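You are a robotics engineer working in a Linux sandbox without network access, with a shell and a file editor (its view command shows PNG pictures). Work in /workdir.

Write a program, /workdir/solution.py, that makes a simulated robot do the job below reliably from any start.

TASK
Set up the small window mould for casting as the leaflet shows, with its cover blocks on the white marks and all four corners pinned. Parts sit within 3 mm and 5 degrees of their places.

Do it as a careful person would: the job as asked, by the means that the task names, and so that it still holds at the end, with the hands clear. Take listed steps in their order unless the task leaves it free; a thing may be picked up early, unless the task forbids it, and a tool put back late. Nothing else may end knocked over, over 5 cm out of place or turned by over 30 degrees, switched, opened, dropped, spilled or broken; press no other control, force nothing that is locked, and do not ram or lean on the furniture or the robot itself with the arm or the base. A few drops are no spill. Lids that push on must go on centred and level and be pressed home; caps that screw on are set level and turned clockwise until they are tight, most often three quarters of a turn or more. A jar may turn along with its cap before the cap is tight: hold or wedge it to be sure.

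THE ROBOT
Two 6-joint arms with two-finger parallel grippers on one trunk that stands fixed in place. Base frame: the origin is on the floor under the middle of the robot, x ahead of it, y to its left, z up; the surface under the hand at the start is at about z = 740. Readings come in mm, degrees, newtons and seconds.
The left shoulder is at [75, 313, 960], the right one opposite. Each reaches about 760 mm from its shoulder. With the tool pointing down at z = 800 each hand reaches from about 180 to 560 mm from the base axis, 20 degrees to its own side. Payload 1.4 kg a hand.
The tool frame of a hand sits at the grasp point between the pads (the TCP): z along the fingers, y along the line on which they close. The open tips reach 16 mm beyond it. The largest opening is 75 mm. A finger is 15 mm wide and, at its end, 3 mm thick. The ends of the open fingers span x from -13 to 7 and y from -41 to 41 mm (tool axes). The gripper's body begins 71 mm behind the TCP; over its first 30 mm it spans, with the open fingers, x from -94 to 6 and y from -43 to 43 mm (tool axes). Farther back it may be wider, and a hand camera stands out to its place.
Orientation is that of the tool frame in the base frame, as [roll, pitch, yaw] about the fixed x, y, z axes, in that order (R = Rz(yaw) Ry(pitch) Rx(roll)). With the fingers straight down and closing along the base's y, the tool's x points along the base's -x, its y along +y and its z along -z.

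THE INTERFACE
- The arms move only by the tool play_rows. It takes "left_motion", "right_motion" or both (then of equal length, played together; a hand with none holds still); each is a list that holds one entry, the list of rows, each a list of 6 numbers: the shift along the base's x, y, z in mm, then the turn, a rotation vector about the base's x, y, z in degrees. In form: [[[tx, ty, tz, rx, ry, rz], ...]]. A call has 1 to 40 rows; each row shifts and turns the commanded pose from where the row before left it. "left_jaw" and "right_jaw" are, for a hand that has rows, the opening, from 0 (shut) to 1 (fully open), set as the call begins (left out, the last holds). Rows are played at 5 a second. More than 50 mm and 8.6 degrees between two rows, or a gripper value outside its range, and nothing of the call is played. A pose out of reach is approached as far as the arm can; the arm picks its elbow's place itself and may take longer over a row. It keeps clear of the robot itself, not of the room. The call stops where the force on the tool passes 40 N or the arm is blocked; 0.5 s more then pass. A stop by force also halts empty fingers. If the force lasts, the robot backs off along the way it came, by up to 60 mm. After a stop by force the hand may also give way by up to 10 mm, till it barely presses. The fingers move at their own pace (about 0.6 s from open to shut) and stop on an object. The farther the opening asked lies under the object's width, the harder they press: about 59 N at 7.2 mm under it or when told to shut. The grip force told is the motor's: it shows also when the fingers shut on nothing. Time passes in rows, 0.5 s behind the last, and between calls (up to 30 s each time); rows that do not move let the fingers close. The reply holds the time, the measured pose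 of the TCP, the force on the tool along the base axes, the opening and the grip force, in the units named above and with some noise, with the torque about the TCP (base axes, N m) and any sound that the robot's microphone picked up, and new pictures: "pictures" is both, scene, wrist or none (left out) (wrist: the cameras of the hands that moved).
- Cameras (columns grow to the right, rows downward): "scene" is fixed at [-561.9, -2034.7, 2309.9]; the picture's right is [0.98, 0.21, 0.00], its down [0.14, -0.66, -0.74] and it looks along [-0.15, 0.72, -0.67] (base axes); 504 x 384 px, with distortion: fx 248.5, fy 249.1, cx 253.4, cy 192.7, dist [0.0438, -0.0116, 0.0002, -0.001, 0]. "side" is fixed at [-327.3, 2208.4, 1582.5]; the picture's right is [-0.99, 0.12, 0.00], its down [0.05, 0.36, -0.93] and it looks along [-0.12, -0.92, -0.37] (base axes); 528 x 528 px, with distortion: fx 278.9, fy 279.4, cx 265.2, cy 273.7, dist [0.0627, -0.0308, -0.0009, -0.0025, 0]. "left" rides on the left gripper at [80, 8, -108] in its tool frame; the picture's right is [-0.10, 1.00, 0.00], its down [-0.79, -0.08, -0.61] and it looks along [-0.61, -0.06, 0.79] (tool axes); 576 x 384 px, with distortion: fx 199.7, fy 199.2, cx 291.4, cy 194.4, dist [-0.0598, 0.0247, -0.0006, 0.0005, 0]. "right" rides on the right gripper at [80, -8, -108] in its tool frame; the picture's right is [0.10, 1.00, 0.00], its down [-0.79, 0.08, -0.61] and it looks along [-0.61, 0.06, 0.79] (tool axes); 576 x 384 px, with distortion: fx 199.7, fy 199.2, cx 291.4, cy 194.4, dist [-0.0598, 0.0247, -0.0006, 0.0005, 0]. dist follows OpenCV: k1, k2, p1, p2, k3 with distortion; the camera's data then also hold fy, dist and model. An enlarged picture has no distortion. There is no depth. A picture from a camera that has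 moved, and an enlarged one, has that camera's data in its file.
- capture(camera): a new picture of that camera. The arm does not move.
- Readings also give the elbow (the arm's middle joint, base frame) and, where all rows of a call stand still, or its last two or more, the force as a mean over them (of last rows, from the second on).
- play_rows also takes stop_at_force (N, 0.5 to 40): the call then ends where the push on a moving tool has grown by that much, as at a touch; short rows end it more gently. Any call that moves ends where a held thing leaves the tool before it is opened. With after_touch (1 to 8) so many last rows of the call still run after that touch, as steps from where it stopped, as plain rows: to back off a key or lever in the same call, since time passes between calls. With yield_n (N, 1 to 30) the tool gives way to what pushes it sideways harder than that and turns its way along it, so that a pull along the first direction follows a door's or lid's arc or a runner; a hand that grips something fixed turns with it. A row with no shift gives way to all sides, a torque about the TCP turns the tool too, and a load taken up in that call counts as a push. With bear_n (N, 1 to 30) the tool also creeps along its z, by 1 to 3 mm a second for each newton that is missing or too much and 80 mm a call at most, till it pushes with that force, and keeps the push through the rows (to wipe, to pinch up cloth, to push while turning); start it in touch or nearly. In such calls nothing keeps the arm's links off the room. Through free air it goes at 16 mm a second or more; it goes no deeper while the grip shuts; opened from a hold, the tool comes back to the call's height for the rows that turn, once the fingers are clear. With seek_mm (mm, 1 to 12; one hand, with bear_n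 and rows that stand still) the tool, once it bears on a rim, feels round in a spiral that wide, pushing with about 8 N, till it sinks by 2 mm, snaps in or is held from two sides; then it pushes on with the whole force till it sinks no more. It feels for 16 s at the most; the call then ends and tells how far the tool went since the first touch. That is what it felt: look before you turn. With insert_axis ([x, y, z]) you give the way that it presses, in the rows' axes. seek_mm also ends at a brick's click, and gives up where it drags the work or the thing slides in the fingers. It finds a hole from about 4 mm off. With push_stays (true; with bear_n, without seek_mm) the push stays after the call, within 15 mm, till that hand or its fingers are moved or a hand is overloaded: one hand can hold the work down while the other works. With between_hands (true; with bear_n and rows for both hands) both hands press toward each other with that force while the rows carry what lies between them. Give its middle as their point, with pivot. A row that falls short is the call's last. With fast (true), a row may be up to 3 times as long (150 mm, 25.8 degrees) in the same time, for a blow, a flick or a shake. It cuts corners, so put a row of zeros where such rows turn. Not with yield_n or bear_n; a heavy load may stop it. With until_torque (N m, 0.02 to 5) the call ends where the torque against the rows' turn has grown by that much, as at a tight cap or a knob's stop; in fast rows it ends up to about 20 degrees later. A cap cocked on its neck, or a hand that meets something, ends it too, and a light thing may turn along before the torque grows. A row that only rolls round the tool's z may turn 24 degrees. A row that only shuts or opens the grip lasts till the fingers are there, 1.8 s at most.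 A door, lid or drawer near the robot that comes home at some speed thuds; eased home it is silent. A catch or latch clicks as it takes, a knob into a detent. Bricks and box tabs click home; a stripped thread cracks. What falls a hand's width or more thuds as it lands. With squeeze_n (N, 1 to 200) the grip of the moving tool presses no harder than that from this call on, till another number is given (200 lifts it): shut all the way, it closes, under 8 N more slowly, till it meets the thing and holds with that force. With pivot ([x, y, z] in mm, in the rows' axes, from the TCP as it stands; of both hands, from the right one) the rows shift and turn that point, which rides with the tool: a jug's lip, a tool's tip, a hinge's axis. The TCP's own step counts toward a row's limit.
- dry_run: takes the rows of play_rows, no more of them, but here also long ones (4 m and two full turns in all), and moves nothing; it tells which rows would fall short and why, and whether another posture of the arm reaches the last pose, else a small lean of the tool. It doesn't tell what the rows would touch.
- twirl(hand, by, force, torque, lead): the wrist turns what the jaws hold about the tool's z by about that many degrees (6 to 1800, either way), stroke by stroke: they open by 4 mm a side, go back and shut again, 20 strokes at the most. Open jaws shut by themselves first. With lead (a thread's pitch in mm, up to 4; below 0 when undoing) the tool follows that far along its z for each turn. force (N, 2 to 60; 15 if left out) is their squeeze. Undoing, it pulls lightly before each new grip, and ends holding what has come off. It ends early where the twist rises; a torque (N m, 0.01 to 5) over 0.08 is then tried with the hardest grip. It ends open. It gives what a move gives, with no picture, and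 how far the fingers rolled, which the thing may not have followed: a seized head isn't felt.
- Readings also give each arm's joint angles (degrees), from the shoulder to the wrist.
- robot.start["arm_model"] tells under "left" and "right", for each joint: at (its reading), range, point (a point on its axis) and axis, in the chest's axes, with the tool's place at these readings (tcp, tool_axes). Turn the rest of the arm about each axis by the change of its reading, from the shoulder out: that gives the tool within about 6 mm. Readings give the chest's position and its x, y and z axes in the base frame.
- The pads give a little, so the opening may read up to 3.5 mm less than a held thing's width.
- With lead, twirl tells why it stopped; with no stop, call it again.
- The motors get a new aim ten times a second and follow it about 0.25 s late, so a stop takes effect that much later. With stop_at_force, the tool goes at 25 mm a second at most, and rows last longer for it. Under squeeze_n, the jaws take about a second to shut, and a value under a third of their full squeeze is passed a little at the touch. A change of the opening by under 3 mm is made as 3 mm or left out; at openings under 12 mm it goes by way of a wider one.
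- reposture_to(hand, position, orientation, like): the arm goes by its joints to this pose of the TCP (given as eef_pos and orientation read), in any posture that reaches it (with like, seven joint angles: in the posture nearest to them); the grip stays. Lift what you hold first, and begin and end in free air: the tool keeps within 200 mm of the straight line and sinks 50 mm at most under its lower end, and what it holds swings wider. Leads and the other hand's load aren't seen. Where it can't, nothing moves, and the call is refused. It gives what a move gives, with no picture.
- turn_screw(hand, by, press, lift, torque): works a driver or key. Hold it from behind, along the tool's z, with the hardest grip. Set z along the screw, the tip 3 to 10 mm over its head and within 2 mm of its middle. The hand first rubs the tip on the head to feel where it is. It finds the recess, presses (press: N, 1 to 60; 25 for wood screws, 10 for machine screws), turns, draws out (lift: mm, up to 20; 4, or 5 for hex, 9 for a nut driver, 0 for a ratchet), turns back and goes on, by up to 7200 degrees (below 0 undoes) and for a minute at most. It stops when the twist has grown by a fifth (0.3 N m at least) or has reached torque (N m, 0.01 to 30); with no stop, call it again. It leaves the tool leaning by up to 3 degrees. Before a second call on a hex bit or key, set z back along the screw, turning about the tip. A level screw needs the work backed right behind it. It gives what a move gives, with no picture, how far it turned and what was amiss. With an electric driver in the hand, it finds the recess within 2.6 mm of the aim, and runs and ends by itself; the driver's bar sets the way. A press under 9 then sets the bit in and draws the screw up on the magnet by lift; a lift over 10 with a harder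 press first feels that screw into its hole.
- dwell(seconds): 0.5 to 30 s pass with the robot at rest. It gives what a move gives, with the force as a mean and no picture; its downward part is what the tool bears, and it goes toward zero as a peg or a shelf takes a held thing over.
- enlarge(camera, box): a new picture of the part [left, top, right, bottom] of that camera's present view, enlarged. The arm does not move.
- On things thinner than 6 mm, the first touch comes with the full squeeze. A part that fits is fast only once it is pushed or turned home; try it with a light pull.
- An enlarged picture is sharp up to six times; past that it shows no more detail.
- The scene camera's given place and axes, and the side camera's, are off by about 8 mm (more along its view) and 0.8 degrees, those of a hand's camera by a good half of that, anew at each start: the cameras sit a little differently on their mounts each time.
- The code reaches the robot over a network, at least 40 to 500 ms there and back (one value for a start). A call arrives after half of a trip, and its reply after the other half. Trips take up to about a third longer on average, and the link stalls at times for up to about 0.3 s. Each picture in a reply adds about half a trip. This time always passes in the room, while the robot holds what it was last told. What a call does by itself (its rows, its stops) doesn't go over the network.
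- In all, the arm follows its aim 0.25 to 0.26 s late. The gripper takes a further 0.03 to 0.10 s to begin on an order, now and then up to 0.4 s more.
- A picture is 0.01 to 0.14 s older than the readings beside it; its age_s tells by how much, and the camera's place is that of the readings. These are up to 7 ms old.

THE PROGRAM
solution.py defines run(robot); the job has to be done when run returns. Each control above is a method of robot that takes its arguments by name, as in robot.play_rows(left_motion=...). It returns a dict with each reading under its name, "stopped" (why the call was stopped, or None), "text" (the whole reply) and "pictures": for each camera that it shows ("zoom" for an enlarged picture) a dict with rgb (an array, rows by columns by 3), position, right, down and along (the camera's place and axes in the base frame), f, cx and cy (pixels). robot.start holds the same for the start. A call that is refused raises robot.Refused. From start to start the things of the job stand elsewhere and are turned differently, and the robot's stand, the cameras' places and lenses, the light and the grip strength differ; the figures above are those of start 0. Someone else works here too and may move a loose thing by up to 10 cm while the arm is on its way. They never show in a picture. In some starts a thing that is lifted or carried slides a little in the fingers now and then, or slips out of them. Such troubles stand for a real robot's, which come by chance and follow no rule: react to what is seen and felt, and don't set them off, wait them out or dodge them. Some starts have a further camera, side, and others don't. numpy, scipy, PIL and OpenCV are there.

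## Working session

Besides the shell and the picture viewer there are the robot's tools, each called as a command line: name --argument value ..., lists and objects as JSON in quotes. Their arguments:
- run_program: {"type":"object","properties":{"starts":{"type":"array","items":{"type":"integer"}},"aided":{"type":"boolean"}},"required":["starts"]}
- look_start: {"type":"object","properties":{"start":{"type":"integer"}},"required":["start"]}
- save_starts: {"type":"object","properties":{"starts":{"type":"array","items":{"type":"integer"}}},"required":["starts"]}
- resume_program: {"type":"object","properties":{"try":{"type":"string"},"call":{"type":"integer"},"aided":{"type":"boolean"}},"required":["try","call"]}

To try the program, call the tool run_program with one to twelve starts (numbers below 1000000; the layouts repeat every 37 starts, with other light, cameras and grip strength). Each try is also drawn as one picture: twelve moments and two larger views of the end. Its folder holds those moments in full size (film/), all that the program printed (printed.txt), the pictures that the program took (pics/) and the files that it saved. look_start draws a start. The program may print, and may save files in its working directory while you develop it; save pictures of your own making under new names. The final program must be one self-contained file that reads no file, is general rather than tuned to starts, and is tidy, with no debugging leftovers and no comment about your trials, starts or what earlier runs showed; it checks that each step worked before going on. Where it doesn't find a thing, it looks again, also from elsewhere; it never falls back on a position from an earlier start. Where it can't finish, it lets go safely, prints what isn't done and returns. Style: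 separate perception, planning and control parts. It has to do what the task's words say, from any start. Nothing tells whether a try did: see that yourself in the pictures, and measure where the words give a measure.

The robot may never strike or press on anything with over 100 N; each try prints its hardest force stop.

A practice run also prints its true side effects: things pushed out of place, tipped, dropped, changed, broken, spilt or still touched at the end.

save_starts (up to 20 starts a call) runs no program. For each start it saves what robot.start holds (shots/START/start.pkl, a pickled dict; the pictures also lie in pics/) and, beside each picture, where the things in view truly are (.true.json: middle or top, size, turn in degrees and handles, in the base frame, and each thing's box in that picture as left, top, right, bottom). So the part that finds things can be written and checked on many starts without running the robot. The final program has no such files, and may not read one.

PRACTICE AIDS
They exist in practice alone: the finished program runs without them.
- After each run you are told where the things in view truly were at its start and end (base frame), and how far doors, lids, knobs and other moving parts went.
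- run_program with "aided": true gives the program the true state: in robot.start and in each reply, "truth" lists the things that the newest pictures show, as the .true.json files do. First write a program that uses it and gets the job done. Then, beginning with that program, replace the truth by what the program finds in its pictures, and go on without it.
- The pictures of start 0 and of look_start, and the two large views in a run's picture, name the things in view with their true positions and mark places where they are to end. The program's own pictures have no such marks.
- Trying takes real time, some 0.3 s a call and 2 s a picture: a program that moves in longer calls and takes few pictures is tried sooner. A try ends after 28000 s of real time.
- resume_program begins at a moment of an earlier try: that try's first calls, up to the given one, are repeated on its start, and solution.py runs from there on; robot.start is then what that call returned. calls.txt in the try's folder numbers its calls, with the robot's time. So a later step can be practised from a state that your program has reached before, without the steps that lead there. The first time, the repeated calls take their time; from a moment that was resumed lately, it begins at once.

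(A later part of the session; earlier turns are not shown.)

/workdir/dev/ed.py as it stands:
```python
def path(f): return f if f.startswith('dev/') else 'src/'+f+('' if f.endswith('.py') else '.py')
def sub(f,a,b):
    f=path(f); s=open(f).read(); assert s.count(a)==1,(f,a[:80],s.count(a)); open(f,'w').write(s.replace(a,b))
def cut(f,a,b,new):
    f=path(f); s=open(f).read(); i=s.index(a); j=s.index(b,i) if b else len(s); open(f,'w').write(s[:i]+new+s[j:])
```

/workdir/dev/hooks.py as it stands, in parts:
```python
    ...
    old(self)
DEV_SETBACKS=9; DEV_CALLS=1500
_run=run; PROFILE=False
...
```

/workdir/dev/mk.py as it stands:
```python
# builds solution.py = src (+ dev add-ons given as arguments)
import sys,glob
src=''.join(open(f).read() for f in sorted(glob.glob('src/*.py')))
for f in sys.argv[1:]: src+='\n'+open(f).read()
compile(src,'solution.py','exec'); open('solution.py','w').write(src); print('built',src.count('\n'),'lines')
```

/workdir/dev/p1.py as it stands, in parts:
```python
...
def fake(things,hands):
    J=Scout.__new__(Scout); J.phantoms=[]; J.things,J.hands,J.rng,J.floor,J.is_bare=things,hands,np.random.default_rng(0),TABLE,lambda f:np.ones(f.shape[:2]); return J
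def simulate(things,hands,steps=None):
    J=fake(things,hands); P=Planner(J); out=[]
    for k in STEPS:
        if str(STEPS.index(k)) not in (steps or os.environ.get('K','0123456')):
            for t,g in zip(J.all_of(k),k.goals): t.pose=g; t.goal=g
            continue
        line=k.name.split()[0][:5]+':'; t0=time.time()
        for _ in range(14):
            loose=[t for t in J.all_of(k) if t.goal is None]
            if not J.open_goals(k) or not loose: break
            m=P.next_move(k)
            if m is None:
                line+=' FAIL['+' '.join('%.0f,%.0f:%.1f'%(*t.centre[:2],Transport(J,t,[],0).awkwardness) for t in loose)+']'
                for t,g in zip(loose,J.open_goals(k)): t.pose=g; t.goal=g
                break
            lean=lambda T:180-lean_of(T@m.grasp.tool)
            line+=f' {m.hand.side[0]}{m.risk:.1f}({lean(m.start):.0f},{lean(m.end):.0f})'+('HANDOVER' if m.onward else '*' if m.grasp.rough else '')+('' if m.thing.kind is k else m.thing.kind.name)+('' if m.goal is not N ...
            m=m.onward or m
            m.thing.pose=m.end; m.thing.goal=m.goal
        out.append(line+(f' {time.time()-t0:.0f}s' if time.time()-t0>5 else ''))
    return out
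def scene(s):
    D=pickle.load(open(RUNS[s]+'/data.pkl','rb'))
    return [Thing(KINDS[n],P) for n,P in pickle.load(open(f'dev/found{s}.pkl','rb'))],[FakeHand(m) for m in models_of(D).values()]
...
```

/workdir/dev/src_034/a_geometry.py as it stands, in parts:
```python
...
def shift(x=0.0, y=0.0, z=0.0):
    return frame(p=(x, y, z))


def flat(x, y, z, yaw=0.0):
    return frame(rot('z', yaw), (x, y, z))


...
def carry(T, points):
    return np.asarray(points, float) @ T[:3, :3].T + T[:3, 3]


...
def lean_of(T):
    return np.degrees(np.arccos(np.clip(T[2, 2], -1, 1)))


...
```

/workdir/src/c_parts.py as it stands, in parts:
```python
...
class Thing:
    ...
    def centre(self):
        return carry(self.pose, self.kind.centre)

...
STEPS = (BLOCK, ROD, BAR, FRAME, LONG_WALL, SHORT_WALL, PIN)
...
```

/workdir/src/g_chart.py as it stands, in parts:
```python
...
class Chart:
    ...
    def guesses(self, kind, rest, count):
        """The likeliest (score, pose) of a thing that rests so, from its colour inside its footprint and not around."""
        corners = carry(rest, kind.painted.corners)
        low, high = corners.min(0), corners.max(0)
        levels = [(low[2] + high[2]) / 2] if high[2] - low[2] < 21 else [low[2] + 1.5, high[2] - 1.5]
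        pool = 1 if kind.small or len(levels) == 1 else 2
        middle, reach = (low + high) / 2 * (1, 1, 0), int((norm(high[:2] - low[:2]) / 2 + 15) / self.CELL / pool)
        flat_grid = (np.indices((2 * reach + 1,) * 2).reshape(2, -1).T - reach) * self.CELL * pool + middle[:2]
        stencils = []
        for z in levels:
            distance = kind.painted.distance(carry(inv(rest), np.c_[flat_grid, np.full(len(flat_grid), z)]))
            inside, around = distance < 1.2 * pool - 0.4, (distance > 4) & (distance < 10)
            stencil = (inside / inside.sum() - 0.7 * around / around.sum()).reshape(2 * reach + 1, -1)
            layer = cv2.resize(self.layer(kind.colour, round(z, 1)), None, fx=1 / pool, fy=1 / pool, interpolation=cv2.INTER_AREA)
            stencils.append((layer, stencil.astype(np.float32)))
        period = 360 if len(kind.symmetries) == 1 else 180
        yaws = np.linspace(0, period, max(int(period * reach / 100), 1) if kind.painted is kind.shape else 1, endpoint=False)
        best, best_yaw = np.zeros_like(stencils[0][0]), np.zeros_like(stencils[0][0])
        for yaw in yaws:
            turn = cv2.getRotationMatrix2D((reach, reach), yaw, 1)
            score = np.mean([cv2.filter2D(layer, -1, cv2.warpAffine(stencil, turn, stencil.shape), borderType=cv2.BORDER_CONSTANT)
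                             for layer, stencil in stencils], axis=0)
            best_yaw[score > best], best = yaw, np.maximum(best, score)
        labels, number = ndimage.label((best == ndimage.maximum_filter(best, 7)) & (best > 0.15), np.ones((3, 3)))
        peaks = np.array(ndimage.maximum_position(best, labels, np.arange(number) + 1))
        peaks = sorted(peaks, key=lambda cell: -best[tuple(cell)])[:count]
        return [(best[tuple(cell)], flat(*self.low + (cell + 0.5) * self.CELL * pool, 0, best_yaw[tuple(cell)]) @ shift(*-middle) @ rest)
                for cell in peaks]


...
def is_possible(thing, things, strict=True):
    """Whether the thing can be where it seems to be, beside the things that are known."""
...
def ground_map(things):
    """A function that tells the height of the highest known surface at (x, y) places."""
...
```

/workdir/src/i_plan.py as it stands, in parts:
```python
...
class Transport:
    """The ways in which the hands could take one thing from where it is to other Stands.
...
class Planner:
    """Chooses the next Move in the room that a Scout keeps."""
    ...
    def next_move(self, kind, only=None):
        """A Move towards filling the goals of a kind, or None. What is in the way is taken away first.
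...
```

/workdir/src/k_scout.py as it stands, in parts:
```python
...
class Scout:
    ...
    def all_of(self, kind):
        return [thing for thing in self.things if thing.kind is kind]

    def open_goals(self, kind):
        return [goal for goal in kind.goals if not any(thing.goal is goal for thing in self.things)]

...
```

```bash
cd /workdir; export OMP_NUM_THREADS=1; cat > dev/ee.py <<'EOF'
from ed import *
sub('g_chart',"np.array(ndimage.maximum_position(best, labels, np.arange(number) + 1))","np.rint(ndimage.center_of_mass(best, labels, np.arange(number) + 1)).astype(int)")
EOF
PYTHONPATH=dev python dev/ee.py; cat > dev/p4.py <<'EOF'
# planner on odd situations
from p1 import *
def upto(s,k):
    things,hands=scene(s); J=fake(things,hands)
    for kk in STEPS[:STEPS.index(k)]:
        for t,g in zip(J.all_of(kk),kk.goals): t.pose=g; t.goal=g
    return J
rng=np.random.default_rng(int(sys.argv[2])); k=STEPS[int(sys.argv[1])]
for trial in range(int(sys.argv[3])):
    s=rng.choice([0,3,4,5,6,7,8,9,10,11,12]); J=upto(s,k); ts=J.all_of(k)
    for t,g in zip(ts[1:],k.goals[1:]): t.pose=g; t.goal=g
    t=ts[0]; p0=t.centre
    for _ in range(500):
        i=rng.integers(len(k.lies)); f=rng.uniform(0,0.8); p=p0+f*(carry(k.goals[0],k.centre)-p0)+rng.normal(0,25,3)
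        t.pose=flat(p[0],p[1],70,rng.uniform(0,360))@shift(*-carry(k.lies[i],k.centre)[:2])@k.lies[i]
        oth=[o for o in J.things if o is not t]; G=ground_map(oth)
        pts=carry(t.pose,k.painted.points); h=G(pts[:,:2])
        if np.ptp(h)>(1 if k.small else 6): continue
        t.pose=shift(z=h.max()-70)@t.pose
        if is_possible(t,oth,False): break
    P=Planner(J); t0=time.time(); line=f'{s} lie{i} at {t.centre.round()}:'
    for _ in range(7):
        m=P.next_move(k)
        if m is None: line+=' FAIL %.1f'%Transport(J,t,[],0).awkwardness; break
        lean=lambda T:180-lean_of(T@m.grasp.tool)
        line+=f' {m.hand.side[0]}{m.risk:.1f}({lean(m.start):.0f},{lean(m.end):.0f})'+('HANDOVER' if m.onward else '*' if m.grasp.rough else '')+('' if m.thing.kind is k else m.thing.kind.name)
        m=m.onward or m; m.thing.pose=m.end; m.thing.goal=m.goal
        if not J.open_goals(k): break
        line+='>%.0f,%.0f'%tuple(m.end[:2,3])
    print(line,f'{time.time()-t0:.0f}s',flush=True)
EOF
(timeout 500 python dev/p4.py 0 1 16 > /tmp/p4a.txt 2>&1;timeout 300 python dev/p4.py 6 1 16 >> /tmp/p4a.txt 2>&1 ) & timeout 500 python dev/p4.py 4 1 10;  timeout 300 python dev/p4.py 5 1 10; wait; cat /tmp/p4a.txt
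```

```text
7 lie0 at [ 86. 159.  19.]: l4.0(12,12) 0s
5 lie2 at [111. 174.  21.]: FAIL inf 22s
4 lie3 at [ 87. 162.  19.]: l4.0(32,12) 0s
6 lie4 at [ 10. 416.   9.]: l5.2(30,46)HANDOVER>184,-132 r3.3(6,6) 35s
12 lie2 at [ 36. 353.  16.]: FAIL inf 11s
11 lie5 at [ 10. 433.  22.]: l3.9(55,36) 0s
12 lie4 at [ 23. 377.   9.]: l5.2(30,46)HANDOVER>184,-132 r3.3(6,6) 27s
3 lie5 at [ 45. 421.  22.]: l9.8(45,6)>-193,241 r3.7(36,36) 7s
5 lie4 at [121. 163.  14.]: l5.8(31,50)HANDOVER>155,-317 r4.0(42,42) 26s
0 lie3 at [ 12. 366.  14.]: l5.2(30,0) 0s
7 lie1 at [  5. 216.   8.]: l5.2(0,50)HANDOVER>216,-60 l3.4(12,12) 21s
11 lie4 at [-28. 226.  21.]: l5.4(32,51)HANDOVER>166,-243 l5.7(48,48) 26s
5 lie5 at [ -3. 201.  33.]: l3.5(45,6) 0s
4 lie0 at [-20. 232.  28.]: l8.1(0,0)>-160,220 l3.2(0,0) 6s
9 lie0 at [-26. 213.  28.]: l3.2(0,0) 0s
7 lie0 at [-57. 210.  28.]: l8.0(0,0)>183,99 l3.2(6,6) 4s
11 lie3 at [-12. 272.  28.]: l3.4(30,0) 0s
5 lie3 at [-23. 224.  28.]: l8.2(35,18)>187,33 l3.3(6,6) 8s
10 lie4 at [-64. 251.  16.]: l5.2(30,46)HANDOVER>-176,-354 l3.7(24,24) 23s
12 lie0 at [  9. 282.  28.]: l3.2(0,0) 0s
Still running in the background as job /tmp/bash_jobs.1000/fedeed024b2e (pid 8567).
```

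```bash
cat /tmp/p4a.txt
```

```text
7 lie2 at [119. -76.  14.]: r12.6(51,42)>72,-144 l4.4(6,6) 10s
5 lie3 at [ 133. -145.    9.]: r20.7(42,45)>-56,-441 r11.1(45,48)>7,-11 l4.3(0,0) 21s
10 lie1 at [130. -35.  10.]: l13.1(48,42)>-171,457 l5.4(6,6) 16s
11 lie0 at [ 125. -431.    3.]: r9.7(6,6)>-9,-17 l4.3(0,0) 13s
10 lie1 at [ 187. -277.    5.]: r19.4(12,12)>-106,-168 l12.8(54,36)>11,71 l4.4(6,6) 44s
7 lie1 at [  94. -242.    5.]: r11.8(36,54)>29,-35 l4.4(6,6) 12s
0 lie0 at [ 105. -407.    3.]: r10.0(6,6)>-27,-13 l4.3(0,0) 9s
8 lie1 at [   2. -149.   10.]: r22.6(6,6)>-95,159 r14.4(48,42)>175,-165 r5.7(30,30) 53s
4 lie1 at [ 132. -203.    5.]: r20.1(6,6)>63,-266 r10.8(36,54)>3,-22 l4.3(0,0) 30s
3 lie2 at [ 204. -249.    9.]: r16.6(51,42)>136,-79 r7.5(36,36) 10s
0 lie2 at [ 136. -385.    9.]: r17.1(3,3)>32,-152 r10.9(45,48)>3,-22 l4.3(0,0) 29s
3 lie1 at [ 197. -254.    5.]: r18.2(24,24)>-190,-445 r10.8(42,48)>9,11 l4.4(6,6) 37s
3 lie1 at [ 175. -172.    5.]: r22.6(18,18)>-106,-168 l19.3(54,36)>-167,517 l9.8(0,0)>5,29 l4.4(6,6) 82s
9 lie2 at [  88. -282.    9.]: r18.4(39,39)>3,-26 r12.8(57,36)>-67,-145 l4.5(6,6) 32s
6 lie1 at [ 115. -281.    5.]: r11.1(42,48)>20,15 l4.3(0,0) 5s
3 lie3 at [113. -54.   9.]: r20.8(48,39)>-157,-519 r11.2(45,48)>9,11 l4.4(6,6) 20s
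7 lie1 at [181. 171.   8.]: l14.7(50,40)>48,276 l6.1(38,52) 10s
5 lie0 at [220. 153.   4.]: l11.7(20,20)>179,-0 l5.5(42,48) 9s
3 lie0 at [244. 162.   4.]: l12.2(31,28)>-28,179 l5.5(46,44) 11s
12 lie1 at [245. 110.   8.]: r13.3(50,40)>196,-149 l5.5(50,40) 12s
9 lie0 at [168. 152.   4.]: l12.3(18,10)>9,213 l5.5(42,48) 12s
9 lie0 at [220. 122.   4.]: l11.8(18,10)>9,213 l5.5(42,48) 10s
9 lie1 at [167. 171.   8.]: l23.9(0,0)*>-5,203 l13.4(50,40)>-14,327 l5.5(42,48) 34s
8 lie0 at [179. 180.   4.]: l11.6(10,10)>9,213 l5.5(42,48) 8s
8 lie0 at [181. 163.   4.]: l11.6(10,10)>9,213 l5.5(42,48) 9s
4 lie0 at [277. 135.   4.]: l13.2(36,20)>-28,179 l5.5(42,48) 8s
3 lie0 at [176. 176.   4.]: l12.0(20,20)>9,213 l5.5(42,48) 10s
12 lie1 at [225. 147.   8.]: r13.3(50,40)>196,-149 l5.5(50,40) 10s
10 lie1 at [101. 341.   8.]: l14.3(50,40)>43,310 l5.7(28,62) 8s
4 lie0 at [173. 158.   4.]: l13.1(10,10)>9,213 l5.5(42,48) 11s
6 lie1 at [259. 212.   8.]: l23.6(20,20)*>187,-6 r13.0(40,50)>185,18 l5.8(38,52) 49s
5 lie1 at [185. 143.   8.]: l22.2(40,40)>187,-6 l14.9(50,40)>72,279 l7.1(37,56) 43s
```

```bash
cd /workdir; sed -i 's/DEV_SETBACKS=9; DEV_CALLS=1500/DEV_SETBACKS=12; DEV_CALLS=1900/' dev/hooks.py; python dev/mk.py dev/hooks.py
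```

```text
built 2543 lines
```

run_program --starts '[5,3,9,15]' --aided true

```text
start 5: the program ran to its end; ended at 1276 s after 343 calls; force stops 0; side effects: none; picture: runs/035_start5/film.png
truly, at the start (base frame, mm): cover block middle [576.0, -174.0, 748.0], turned -133.0 degrees; cover block middle [773.0, -132.0, 748.0], turned -149.0 degrees; cover block middle [520.0, -175.0, 748.0], turned 90.0 degrees; cover block middle [573.0, -77.0, 748.0], turned 122.0 degrees; short grille bar middle [364.0, -125.0, 762.0], turned -6.0 degrees; short grille bar middle [359.0, -162.0, 762.0], turned -6.0 degrees; short grille bar middle [355.0, -200.0, 762.0], turned -6.0 degrees; short grille bar middle [351.0, -238.0, 762.0], turned -6.0 degrees; ribbed rod middle [346.0, -276.0, 759.0], turned -6.0 degrees; ribbed rod middle [342.0, -314.0, 759.0], turned -6.0 degrees; core frame middle [638.0, 94.0, 749.0], turned -84.0 degrees; long mould wall middle [487.0, 460.0, 765.0], turned 5.0 degrees; long mould wall middle [395.0, 519.0, 765.0], turned 0.0 degrees; short mould wall middle [375.0, 327.0, 767.0], turned 0.0 degrees; short mould wall middle [376.0, 396.0, 767.0], turned -1.0 degrees; corner pin middle [361.0, 598.0, 749.0], turned 165.0 degrees
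truly, at the end (base frame, mm): cover block middle [773.0, -132.0, 748.0], turned -149.0 degrees; short grille bar middle [359.0, -162.0, 762.0], turned -6.0 degrees; short grille bar middle [355.0, -200.0, 762.0], turned -6.0 degrees; short grille bar middle [351.0, -238.0, 762.0], turned -6.0 degrees; ribbed rod middle [346.0, -276.0, 759.0], turned -6.0 degrees; ribbed rod middle [342.0, -314.0, 759.0], turned -6.0 degrees; core frame middle [638.0, 94.0, 749.0], turned -84.0 degrees; long mould wall middle [487.0, 460.0, 765.0], turned 5.0 degrees; long mould wall middle [395.0, 519.0, 765.0], turned 0.0 degrees; short mould wall middle [375.0, 327.0, 767.0], turned 0.0 degrees; short mould wall middle [376.0, 396.0, 767.0], turned -1.0 degrees; corner pin middle [361.0, 598.0, 749.0], turned 165.0 degrees; cast ventilator middle [830.0, -350.0, 765.0], turned -94.0 degrees; bar rest middle [353.0, -219.0, 751.0], turned -96.0 degrees; mould pallet middle [380.0, 100.0, 764.0], turned -90.0 degrees; leaflet middle [870.0, 174.0, 873.0], turned -89.0 degrees
EXC RuntimeError('dev limit') ['run:2536', 'run:2422', 'finish:2412', 'work:2382']
calls 343 t 1275.2 cpu 341 placed 3
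wall {'reposture_to': 1, 'nreposture_to': 2, 'play_rows': 296, 'nplay_rows': 213, 'play_rowsP': 85, 'nplay_rowsP': 106, 'enlarge': 10, 'nenlarge': 22}

start 3: the program ran to its end; ended at 998 s after 275 calls; force stops 11, the hardest at 44 N; side effects: none; picture: runs/035_start3/film.png
truly, at the start (base frame, mm): cover block middle [536.0, -469.0, 748.0], turned -152.0 degrees; cover block middle [405.0, -507.0, 748.0], turned -169.0 degrees; cover block middle [539.0, -231.0, 748.0], turned -25.0 degrees; cover block middle [630.0, -272.0, 748.0], turned -103.0 degrees; short grille bar middle [382.0, -228.0, 762.0], turned -2.0 degrees; short grille bar middle [380.0, -266.0, 762.0], turned -2.0 degrees; short grille bar middle [379.0, -303.0, 762.0], turned -2.0 degrees; short grille bar middle [378.0, -341.0, 762.0], turned -2.0 degrees; ribbed rod middle [377.0, -379.0, 759.0], turned -2.0 degrees; ribbed rod middle [375.0, -417.0, 759.0], turned -2.0 degrees; core frame middle [692.0, 44.0, 749.0], turned -83.0 degrees; long mould wall middle [439.0, 532.0, 765.0], turned 18.0 degrees; long mould wall middle [439.0, 426.0, 765.0], turned 179.0 degrees; short mould wall middle [419.0, 240.0, 767.0], turned 2.0 degrees; short mould wall middle [388.0, 325.0, 767.0], turned 6.0 degrees; corner pin middle [726.0, 270.0, 749.0], turned -7.0 degrees
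truly, at the end (base frame, mm): cover block middle [524.0, 96.0, 753.0], turned -90.0 degrees; cover block middle [527.0, -255.0, 748.0], turned -58.0 degrees; cover block middle [630.0, -272.0, 748.0], turned -103.0 degrees; short grille bar middle [355.0, -322.0, 762.0], turned -34.0 degrees; short grille bar middle [349.0, -367.0, 765.0], turned -31.0 degrees; short grille bar middle [321.0, -390.0, 762.0], turned -34.0 degrees; short grille bar middle [285.0, -411.0, 762.0], turned -34.0 degrees; ribbed rod middle [287.0, -465.0, 761.0], turned -38.0 degrees; ribbed rod middle [261.0, -486.0, 759.0], turned -34.0 degrees; core frame middle [692.0, 44.0, 749.0], turned -83.0 degrees; long mould wall middle [439.0, 532.0, 765.0], turned 18.0 degrees; long mould wall middle [439.0, 426.0, 765.0], turned 179.0 degrees; short mould wall middle [419.0, 240.0, 767.0], turned 2.0 degrees; short mould wall middle [388.0, 325.0, 767.0], turned 6.0 degrees; corner pin middle [726.0, 270.0, 749.0], turned -7.0 degrees; corner pin middle [585.0, 270.0, 749.0], turned -166.0 degrees
EXC RuntimeError('dev limit') ['run:2536', 'run:2422', 'finish:2412', 'work:2382']
calls 275 t 997.5 cpu 188 placed 1
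wall {'reposture_to': 10, 'nreposture_to': 14, 'play_rows': 344, 'nplay_rows': 193, 'play_rowsP': 54, 'nplay_rowsP': 55, 'enlarge': 7, 'nenlarge': 13}

start 9: the program ran to its end; ended at 4138 s after 1194 calls; force stops 0; side effects: none; picture: runs/035_start9/film.png
truly, at the start (base frame, mm): cover block middle [618.0, -193.0, 748.0], turned -95.0 degrees; cover block middle [444.0, -530.0, 748.0], turned 78.0 degrees; cover block middle [613.0, -254.0, 748.0], turned -131.0 degrees; cover block middle [664.0, -394.0, 748.0], turned -108.0 degrees; short grille bar middle [324.0, -249.0, 762.0], turned -8.0 degrees; short grille bar middle [319.0, -287.0, 762.0], turned -8.0 degrees; short grille bar middle [314.0, -324.0, 762.0], turned -8.0 degrees; short grille bar middle [309.0, -362.0, 762.0], turned -8.0 degrees; ribbed rod middle [304.0, -400.0, 759.0], turned -8.0 degrees; ribbed rod middle [299.0, -437.0, 759.0], turned -8.0 degrees; core frame middle [654.0, 12.0, 749.0], turned -93.0 degrees; long mould wall middle [386.0, 351.0, 765.0], turned 2.0 degrees; long mould wall middle [471.0, 474.0, 765.0], turned 16.0 degrees; short mould wall middle [352.0, 222.0, 767.0], turned 2.0 degrees; short mould wall middle [368.0, 291.0, 767.0], turned 1.0 degrees; corner pin middle [649.0, 359.0, 749.0], turned 23.0 degrees
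truly, at the end (base frame, mm): cover block middle [290.0, -100.0, 753.0], turned 90.0 degrees; short grille bar middle [379.0, 66.0, 770.0], turned 0.0 degrees; short grille bar middle [380.0, 22.0, 770.0], turned 0.0 degrees; short grille bar middle [380.0, -66.0, 770.0], turned 0.0 degrees; short grille bar middle [380.0, -22.0, 770.0], turned 0.0 degrees; ribbed rod middle [289.0, 1.0, 758.0], turned 90.0 degrees; ribbed rod middle [472.0, 0.0, 758.0], turned 90.0 degrees; core frame middle [380.0, 1.0, 786.0], turned -90.0 degrees; long mould wall middle [253.0, 0.0, 770.0], turned 90.0 degrees; long mould wall middle [506.0, 1.0, 770.0], turned -90.0 degrees; short mould wall middle [379.0, -163.0, 772.0], turned -180.0 degrees; short mould wall middle [379.0, 164.0, 772.0], turned 0.0 degrees; corner pin middle [253.0, -164.0, 791.0], turned -64.0 degrees; bar rest middle [311.0, -344.0, 751.0], turned -98.0 degrees
STATE 1193 cpu 816
calls 1194 t 4138.1 cpu 809 placed 19
wall {'reposture_to': 1, 'nreposture_to': 3, 'play_rows': 1571, 'nplay_rows': 841, 'play_rowsP': 170, 'nplay_rowsP': 196, 'enlarge': 68, 'nenlarge': 154}

start 15: the program ran to its end; ended at 3420 s after 999 calls; force stops 0; side effects: none; picture: runs/035_start15/film.png
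truly, at the start (base frame, mm): cover block middle [590.0, -358.0, 748.0], turned 36.0 degrees; cover block middle [665.0, -143.0, 748.0], turned -67.0 degrees; cover block middle [746.0, -129.0, 748.0], turned 93.0 degrees; cover block middle [720.0, -242.0, 748.0], turned 18.0 degrees; short grille bar middle [412.0, -159.0, 762.0], turned -8.0 degrees; short grille bar middle [406.0, -197.0, 762.0], turned -8.0 degrees; short grille bar middle [401.0, -234.0, 762.0], turned -8.0 degrees; short grille bar middle [396.0, -272.0, 762.0], turned -8.0 degrees; ribbed rod middle [390.0, -309.0, 759.0], turned -8.0 degrees; ribbed rod middle [385.0, -347.0, 759.0], turned -8.0 degrees; core frame middle [703.0, 76.0, 749.0], turned -90.0 degrees; long mould wall middle [493.0, 452.0, 765.0], turned 1.0 degrees; long mould wall middle [445.0, 559.0, 765.0], turned -3.0 degrees; short mould wall middle [394.0, 332.0, 767.0], turned -7.0 degrees; short mould wall middle [408.0, 396.0, 767.0], turned -1.0 degrees; corner pin middle [772.0, 396.0, 749.0], turned -97.0 degrees
truly, at the end (base frame, mm): cover block middle [524.0, 200.0, 753.0], turned 89.0 degrees; cover block middle [522.0, 1.0, 753.0], turned -91.0 degrees; short grille bar middle [429.0, 166.0, 770.0], turned 0.0 degrees; short grille bar middle [431.0, 35.0, 770.0], turned 0.0 degrees; short grille bar middle [432.0, 77.0, 770.0], turned 0.0 degrees; short grille bar middle [428.0, 122.0, 770.0], turned 0.0 degrees; ribbed rod middle [339.0, 100.0, 758.0], turned 90.0 degrees; ribbed rod middle [523.0, 98.0, 758.0], turned 89.0 degrees; core frame middle [430.0, 100.0, 786.0], turned -90.0 degrees; long mould wall middle [304.0, 99.0, 770.0], turned 90.0 degrees; long mould wall middle [557.0, 100.0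, 770.0], turned -90.0 degrees; short mould wall middle [431.0, -63.0, 772.0], turned 180.0 degrees; short mould wall middle [430.0, 263.0, 772.0], turned 0.0 degrees; corner pin middle [779.0, 415.0, 749.0], turned 74.0 degrees; corner pin middle [557.0, 264.0, 791.0], turned 74.0 degrees; corner pin middle [558.0, -65.0, 791.0], turned -175.0 degrees
EXC RuntimeError('dev limit') ['run:2536', 'run:2422', 'finish:2412', 'work:2382']
calls 999 t 3419.3 cpu 693 placed 18
wall {'reposture_to': 1, 'nreposture_to': 3, 'play_rows': 1076, 'nplay_rows': 676, 'play_rowsP': 157, 'nplay_rowsP': 186, 'enlarge': 58, 'nenlarge': 134}
```

```bash
cd /workdir; B=1 python dev/s.py 035 | cut -c1-220 | head -120
```

```text
== start3
75 block r7.2 [-25 -508]36>[92 100]36
  the right arm stopped: stopped in row 15 (right hand): the arm was blocked (hand on something outside); the commanded pose is now the measured one
  the right arm stopped: stopped in row 17 (right hand): the force on the tool passed its limit at 40 N (the readings are from after the stop); the commanded pose is now the measured one
  the right arm stopped: stopped in row 2 (right hand): the force on the tool passed its limit at 42 N (the readings are from after the stop); the commanded pose is now the measured one
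  the right arm stopped: stopped in row 18 (right hand): the force on the tool passed its limit at 42 N (the readings are from after the stop); the commanded pose is now the measured one
  the right arm stopped: stopped in row 2 (right hand): the force on the tool passed its limit at 42 N (the readings are from after the stop); the commanded pose is now the measured one
  the right arm stopped: stopped in row 19 (right hand): the force on the tool passed its limit at 40 N (the readings are from after the stop); the commanded pose is now the measured one
  the right arm stopped: stopped in row 8 (right hand): the force on the tool passed its limit at 44 N (the readings are from after the stop); the commanded pose is now the measured one
  the right arm stopped: stopped in row 3 (right hand): the force on the tool passed its limit at 40 N (the readings are from after the stop); the commanded pose is now the measured one
  the right arm stopped: stopped in row 8 (right hand): the force on the tool passed its limit at 40 N (the readings are from after the stop); the commanded pose is now the measured one
  the right arm stopped: stopped in row 9 (right hand): the force on the tool passed its limit at 40 N (the readings are from after the stop); the commanded pose is now the measured one
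  the right arm stopped: stopped in row 9 (right hand): the force on the tool passed its limit at 40 N (the readings are from after the stop); the commanded pose is now the measured one
  the right arm stopped: stopped in row 2 (right hand): the force on the tool passed its limit at 41 N (the readings are from after the stop); the commanded pose is now the measured one F[-2.1 -2.8 5.2]
   IDENT 203 cover block at [-36 -504 7] z-axis [-0 0 1]
203 block r13.3 [-36 -504]1>[7 -1]0 stage OFF[1.4 -1.4 0.1] [2 0.2]
228 block l4.4 [8 -2]6>[92 100]6 F[2 -1.1 3.7] ok
269 block r8.5 [109 -230]18>[-92 100]18
  a cover block is not where it was
  EXC RuntimeError('dev limit') ['run:2536', 'run:2422', 'finish:2412', 'work:2382']
  calls 275 t 997.5 cpu 188 placed 1
== start5
75 block r9.8 [139 -275]6>[-15 -17]6 stage OFF[0.5 2 0.1] [2.1 1] err[-0.2 -0.5 0.6]
127 block r11.2 [197 -275]18>[7 -23]18 stage OFF[2.1 2 0.1] [2.9 0.4] err[0.3 -0.1 0.6]
  no cover block can be taken to its place
   stock cover block [((393.0), (-233.0), (0.74), (0.48))] FALLEN
   IDENT 236 cover block at [394 -232 2] z-axis [0 -0 1] err[1.2 -0.3 -0.7] yaw0 tilt0
  no cover block can be taken to its place
   stock cover block [((401.0), (-232.0), (0.83), (0.19))] FALLEN
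   IDENT 250 cover block at [393 -232 2] z-axis [-0 -0 1] err[0.3 -0.2 -0.1] yaw0 tilt0
  no cover block can be taken to its place
   stock cover block [] FALLEN
   stock cover block [] FALLEN
   stock cover block [((-38.0), (-654.0), (0.49), (0.7))] FALLEN
   IDENT 303 no cover block at [-38 -654 12]
   stock cover block [((401.0), (-230.0), (0.81), (0.79)), ((30.0), (654.0), (0.47), (0.8))]
   IDENT 343 cover block at [394 -232 1] z-axis [-0 -0 1] err[1.4 -0.3 -1.6] yaw0 tilt0
  EXC RuntimeError('dev limit') ['run:2536', 'run:2422', 'finish:2412', 'work:2382']
  calls 343 t 1275.2 cpu 341 placed 3
== start9
105 block r10.9 [237 -192]24>[7 -6]24 stage OFF[4.6 -1.4 0] [4.8 0.8] err[0.2 -0.5 0.5]
151 block r11.0 [232 -253]24>[-6 7]24 stage OFF[4.9 0.3 0.2] [4.9 0.6] err[0.6 0.2 0.7]
  REVIEW 267 cover block True [-0.1 -0.6 -0] [0.6 0.6]
  REVIEW 271 cover block True [-1.1 -0.3 0.1] [1.1 0.5]
  REVIEW 308 cover block True [1 0.9 -0] [1.3 0.4]
  REVIEW 312 cover block True [1.9 -0 0.1] [1.9 0.3]
496 long l3.7 [182 34]36>[-118 0]36 F[4.9 -6.6 16.3] ok
  a short wall is not where it was
   stock short wall [((-10.0), (262.0), (0.9), (0.36)), ((1.0), (244.0), (0.62), (0.45)), ((
   IDENT 626 short wall at [-9 262 3] z-axis [-0 -1 0] err[-0.3 0 0.2] yaw-0 tilt90
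708 pin l12.3 [237 162]20>[201 126]20 stage OFF[-5.6 1.8 0] [5.7 1] err[0.5 -0.3 0]
769 pin l11.8 [236 374]20>[177 56]20 stage OFF[0.2 5.1 0.2] [3.1 1.4] err[0.2 -0.2 0.2]
793 pin r5.4 [177 61]51>[128 -164]40 F[0.6 0.8 5.6] F[0.8 0.8 5.4] F[0.7 0.2 5.9] F[1.1 0.3 5.4]
  a corner pin does not go into its place F[-0.4 0.6 2.9]
   IDENT 892 corner pin at [178 61 4] z-axis [0.1 -1 -0.1] err[-0.5 0.8 0.3] yaw59 tilt91
892 pin r7.1 [178 61]50>[128 -164]44 F[0.5 0.2 8.4] F[1.1 1.1 7.3] F[0.7 1.4 7.5] F[0.6 0.8 6.6]
  a corner pin does not go into its place
   IDENT 992 corner pin at [179 61 4] z-axis [0.1 -1 -0.1] err[51.7 -93.6 -40.9] yaw-56 tilt0
1030 pin l12.2 [274 349]15>[181 79]15 stage
  the left arm stopped: stopped in row 19 (left hand): the held thing left the tool; the commanded pose is now the measured one
   stock corner pin [((298.0), (286.0), (0.96), (0.81)), ((287.0), (241.0), (0.72), (0.81))]
   IDENT 1058 corner pin at [299 286 3] z-axis [0.7 0.7 -0] err[0.2 -0.1 -0.2] yaw60 tilt91
1058 pin l14.4 [299 286]29>[136 240]28 stage F[1.5 0.1 3.1] OFF[-0.6 -0.5 -0] [0.6 3.6] err[-1.8 -0.4 -0.1]
1112 pin l14.5 [293 236]15>[-40 256]0 stage
  a pose is out of the left arm's reach
   IDENT 1139 corner pin at [288 240 6] z-axis [-0.3 -0.9 -0] err[-1.7 0.5 2.4] yaw5 tilt91
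1139 pin l16.1* [288 240]29>[-87 248]0 stage F[2.1 -1.2 5.2]
   IDENT 1165 corner pin at [-84 253 4] z-axis [1 0.1 -0.1] err[33.6 89.4 -41.8] yaw56 tilt0
   CHECK 1165 off [2.3 4.9 -0.1] [5 3.3]
  calls 1194 t 4138.1 cpu 809 placed 19
== start15
  REVIEW 309 cover block True [1.3 0.2 0] [1.3 0.5]
  REVIEW 312 cover block True [-0.6 0.6 -0] [0.9 0.4]
  REVIEW 353 cover block True [1.3 0.9 -0] [1.6 0.4]
  REVIEW 356 cover block True [1.7 0.9 -0] [1.9 0.2]
510 long l8.2 [64 345]6>[-187 173]6 stage
  the left hand finds no free way F[0.3 0.1 3.1]
   IDENT 538 long wall at [63 348 14] z-axis [0 -0 1] err[0.7 1.7 0.2] yaw-0 tilt0
721 pin l13.5 [257 161]47>[-184 297]45 stage
  the left arm stopped: stopped in row 12 (left hand): the held thing left the tool; the commanded pose is now the measured one
   stock corner pin [((246.0), (177.0), (0.93), (0.91)), ((162.0), (170.0), (0.62), (0.82)),
   IDENT 748 corner pin at [244 176 3] z-axis [1 -0.1 -0.1] err[59.4 16.7 0.1] yaw-28 tilt91
748 pin l15.9* [173 171]30>[-190 37]0 stage
   IDENT 774 corner pin at [-190 36 5] z-axis [-0 1 -0.1] err[-531.6 -269.8 1.8] yaw-75 tilt91
   CHECK 774 off [-0.3 -0.5 1.2] [1.2 4.5]
807 pin l16.1 [244 176]38>[-189 51]40 stage F[2.6 -2.8 2.5] OFF[1.5 -5.1 0.3] [3.5 1.6] err[-314.6 -108 -41.6]
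860 pin l23.0* [333 299]56>[82 241]56 stage
  a corner pin is not where it was
   stock corner pin [((342.0), (319.0), (0.82), (0.87))] FALLEN
   IDENT 886 corner pin at [344 318 -2] z-axis [-0.9 0.3 -0.1] err[4.3 -0.2 -5.2] yaw49 tilt91
886 pin l24.5* [317 153]55>[211 97]44 stage F[4.2 0.2 7]
   IDENT 913 corner pin at [217 87 4] z-axis [-0.5 0.9 -0] err[-1.4 0.7 0.1] yaw-49 tilt91
   CHECK 913 off [5.6 -10.6 -0.2] [7.7 17.3]
  no corner pin can be taken to its place
   stock corner pin [((339.0), (319.0), (0.91), (0.87))] FALLEN
   IDENT 961 corner pin at [343 317 -1] z-axis [-1 0.3 -0.1] err[4.1 -0.9 -4.2] yaw-38 tilt91
  no corner pin can be taken to its place
   stock corner pin [((335.0), (317.0), (0.85), (0.87))] FALLEN
   IDENT 975 corner pin at [334 319 6] z-axis [-1 0.3 -0] err[-5.1 0.8 1.9] yaw-52 tilt91
975 pin l22.2* [334 319]56>[-30 -228]51 stage
  a corner pin is not where it was
   stock corner pin [((338.0), (318.0), (0.93), (0.61))] FALLEN
   IDENT 999 corner pin at [341 318 1] z-axis [-1 0.3 -0.1] err[2.1 -0.1 -2.5] yaw60 tilt91
  no corner pin can be taken to its place
  EXC RuntimeError('dev limit') ['run:2536', 'run:2422', 'finish:2412', 'work:2382']
  calls 999 t 3419.3 cpu 693 placed 18
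```

```bash
cd /workdir; grep -v "^wall" runs/035_start3/log.txt | sed -n 25,75p | cut -c1-230
```

```text
RECOVER 101 [(None, False, 4.8), ('cover block', True, 19.2)]
STOP 105 stopped in row 17 (right hand): the force on the tool passed its limit at 40 N (the readings are from after the stop); the commanded pose is now the measured one
the right arm stopped: stopped in row 17 (right hand): the force on the tool passed its limit at 40 N (the readings are from after the stop); the commanded pose is now the measured one
RECOVER 105 [(None, False, 4.8), ('cover block', True, 19.6)]
STOP 109 stopped in row 2 (right hand): the force on the tool passed its limit at 42 N (the readings are from after the stop); the commanded pose is now the measured one
the right arm stopped: stopped in row 2 (right hand): the force on the tool passed its limit at 42 N (the readings are from after the stop); the commanded pose is now the measured one
RECOVER 109 [(None, False, 4.8), ('cover block', True, 19.6)]
STOP 112 stopped in row 18 (right hand): the force on the tool passed its limit at 42 N (the readings are from after the stop); the commanded pose is now the measured one
the right arm stopped: stopped in row 18 (right hand): the force on the tool passed its limit at 42 N (the readings are from after the stop); the commanded pose is now the measured one
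RECOVER 112 [(None, False, 4.8), ('cover block', True, 19.6)]
STOP 116 stopped in row 2 (right hand): the force on the tool passed its limit at 42 N (the readings are from after the stop); the commanded pose is now the measured one
the right arm stopped: stopped in row 2 (right hand): the force on the tool passed its limit at 42 N (the readings are from after the stop); the commanded pose is now the measured one
RECOVER 116 [(None, False, 4.8), ('cover block', True, 19.6)]
STOP 119 stopped in row 19 (right hand): the force on the tool passed its limit at 40 N (the readings are from after the stop); the commanded pose is now the measured one
the right arm stopped: stopped in row 19 (right hand): the force on the tool passed its limit at 40 N (the readings are from after the stop); the commanded pose is now the measured one
RECOVER 119 [(None, False, 4.8), ('cover block', True, 19.6)]
    settle 124 x2 [-17.9  -7.5  -0.1  -1.4   4.7  -1.1]
    look 125 r free
    settle 128 x3 [-13.4  -4.5  -0.8  -0.9   4.1   0.3]
STOP 129 stopped in row 8 (right hand): the force on the tool passed its limit at 44 N (the readings are from after the stop); the commanded pose is now the measured one
the right arm stopped: stopped in row 8 (right hand): the force on the tool passed its limit at 44 N (the readings are from after the stop); the commanded pose is now the measured one
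RECOVER 129 [(None, False, 4.8), ('cover block', True, 19.6)]
    settle 134 x2 [-6.1  5.4 -5.8  1.5  2.5  1.2]
    look 135 r free
    settle 138 x3 [-3.9  4.5 -3.3  0.9  1.4  0.9]
STOP 140 stopped in row 3 (right hand): the force on the tool passed its limit at 40 N (the readings are from after the stop); the commanded pose is now the measured one
the right arm stopped: stopped in row 3 (right hand): the force on the tool passed its limit at 40 N (the readings are from after the stop); the commanded pose is now the measured one
RECOVER 140 [(None, False, 4.8), ('cover block', True, 19.6)]
    settle 145 x2 [ 7.2 11.8 -5.1  2.4 -1.7  1.1]
    look 146 r free
    settle 149 x3 [ 4.5  6.5 -1.9  1.2 -1.3  0.9]
STOP 150 stopped in row 8 (right hand): the force on the tool passed its limit at 40 N (the readings are from after the stop); the commanded pose is now the measured one
the right arm stopped: stopped in row 8 (right hand): the force on the tool passed its limit at 40 N (the readings are from after the stop); the commanded pose is now the measured one
RECOVER 150 [(None, False, 4.8), ('cover block', True, 19.6)]
    settle 155 x2 [ 3.1  4.2 -1.   0.8 -0.7  0.5]
    look 156 r free
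    settle 159 x3 [ 2.4  3.1 -1.1  0.7 -0.5  0.3]
STOP 160 stopped in row 9 (right hand): the force on the tool passed its limit at 40 N (the readings are from after the stop); the commanded pose is now the measured one
the right arm stopped: stopped in row 9 (right hand): the force on the tool passed its limit at 40 N (the readings are from after the stop); the commanded pose is now the measured one
RECOVER 160 [(None, False, 4.8), ('cover block', True, 19.6)]
    settle 165 x2 [ 1.5  0.8  0.4  0.2 -0.6  0. ]
    look 166 r free
    settle 169 x3 [ 1.  -0.2  1.1 -0.2 -0.4 -0.2]
STOP 170 stopped in row 9 (right hand): the force on the tool passed its limit at 40 N (the readings are from after the stop); the commanded pose is now the measured one
the right arm stopped: stopped in row 9 (right hand): the force on the tool passed its limit at 40 N (the readings are from after the stop); the commanded pose is now the measured one
RECOVER 170 [(None, False, 4.8), ('cover block', True, 19.6)]
    settle 175 x2 [ 0.9 -1.5  1.3 -0.2 -0.2 -0.2]
    look 176 r free
    settle 179 x3 [ 1.1 -1.6  1.2 -0.3 -0.1 -0.1]
STOP 181 stopped in row 2 (right hand): the force on the tool passed its limit at 41 N (the readings are from after the stop); the commanded pose is now the measured one
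the right arm stopped: stopped in row 2 (right hand): the force on the tool passed its limit at 41 N (the readings are from after the stop); the commanded pose is now the measured one
```

View /workdir/runs/035_start3/film.png

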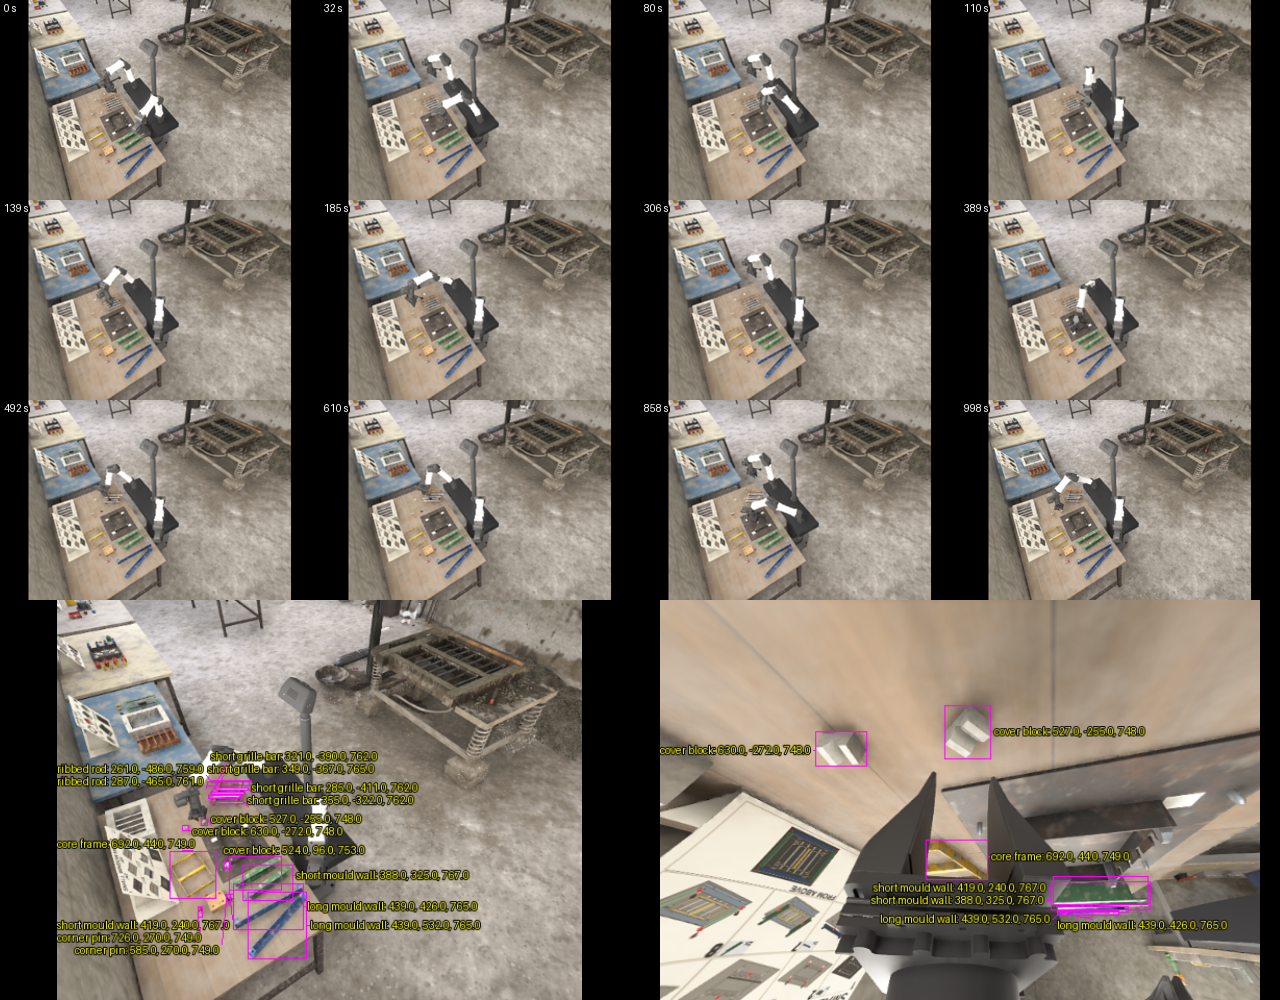

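```bash
cd /workdir; grep -v "^wall" runs/035_start3/log.txt | sed -n 1,24p | cut -c1-230; sed -n '88,106p' runs/035_start3/calls.txt | cut -c1-200; ls runs/035_start3 runs/035_start3/film | head -40
```

```text
  stock long wall [((10.0), (434.0), (0.9), (0.51)), ((13.0), (525.0), (0.86), (0.56))] 
  stock short wall [((-11.0), (235.0), (0.94), (0.6)), ((-41.0), (320.0), (0.91), (0.61))] 
  stock core frame [((261.0), (44.0), (0.87), (0.5))] 
  stock pin block [((209.0), (262.0), (0.81), (0.41))] 
  stock bar rest [((-51.0), (-323.0), (0.64), (0.6))] 
  stock grille bar [((-51.0), (-303.0), (0.87), (0.91)), ((-49.0), (-227.0), (0.88), (0.88)), ((-48.0), (-265.0), (0.86), (0.91)), ((-54.0), (-341.0), (0.77), (0.88))] 
  stock ribbed rod [((-54.0), (-418.0), (0.96), (0.73)), ((-54.0), (-380.0), (0.88), (0.73))] 
  stock corner pin [((252.0), (359.0), (0.86), (0.9)), ((236.0), (206.0), (0.85), (0.76)), ((293.0), (260.0), (0.78), (0.88)), ((154.0), (279.0), (0.7), (0.67))] 
  stock cover block [((199.0), (-272.0), (0.92), (0.87)), ((109.0), (-230.0), (0.85), (0.89)), ((105.0), (-470.0), (0.8), (0.92)), ((-25.0), (-508.0), (0.79), (0.91))] 
STATE 75 cpu 132
MOVE 75 cover block right risk7.2 [ -25. -508.] lean36 -> [ 92. 100.] lean36 goal grip[ 7.7  0.  11.2] askew0
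    settle 79 x1 [ 0.   0.2  0.8 -0.1 -0.   0.1]
    look 81 r free
      measure n266 sup0.95 sc110 d[ 0.5 -0.2  0.1 -0.2 -0.   1.2] sig[1.2 1.2 0.3] cam[-0.5  0.9 -1.5]
    settle 82 x1 [ 0.6 -0.5 -0.8  0.1 -0.1 -0.1]
  picked 85 opening 19.2
    settle 89 x2 [ 3.5  2.8  7.5  1.  -0.8  0. ]
    look 91 r fix[-0.8  1.3 -0.1 -0.3  0.1  0.1]
      measure n71 sup0.69 sc17 d[ 0.4  0.3  2.3 -0.2 -0.3 -0.2] sig[1.4 0.2 0.5] cam[ 0.  0. -0.]
      measure n90 sup0.86 sc34 d[ 2.  -0.1 11.3 -1.5 16.1  0.2] sig[1.1 0.3 0.4] cam[ 0.  0. -0.]
    look 94 l fix[-0.6  0.5 -0.2  0.3  0.2  0.1]
    settle 98 x3 [ -3.   -6.  -25.   -0.8   0.5  -1.6]
STOP 101 stopped in row 15 (right hand): the arm was blocked (hand on something outside); the commanded pose is now the measured one
the right arm stopped: stopped in row 15 (right hand): the arm was blocked (hand on something outside); the commanded pose is now the measured one
88 348.0 s play_rows
89 352.8 s play_rows
90 355.3 s play_rows
91 355.9 s enlarge
92 368.6 s play_rows
93 369.9 s play_rows
94 370.6 s enlarge
95 377.2 s play_rows
96 381.1 s play_rows
97 384.9 s play_rows
98 388.6 s play_rows
99 391.1 s play_rows
100 394.8 s play_rows
101 399.0 s play_rows
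102 403.2 s play_rows
103 404.3 s reposture_to
104 413.7 s play_rows
105 417.8 s play_rows
106 421.8 s play_rows
runs/035_start3:
calls.txt
data.pkl
film
film.png
last.pkl
log.txt
pics
printed.txt
prof.out
solution.py
state0075.pkl
state0203.pkl
state0228.pkl
state0269.pkl
state0275.pkl

runs/035_start3/film:
00_0s.png
01_32s.png
02_80s.png
03_110s.png
04_139s.png
05_185s.png
06_306s.png
07_389s.png
08_492s.png
09_610s.png
10_858s.png
11_998s.png
```

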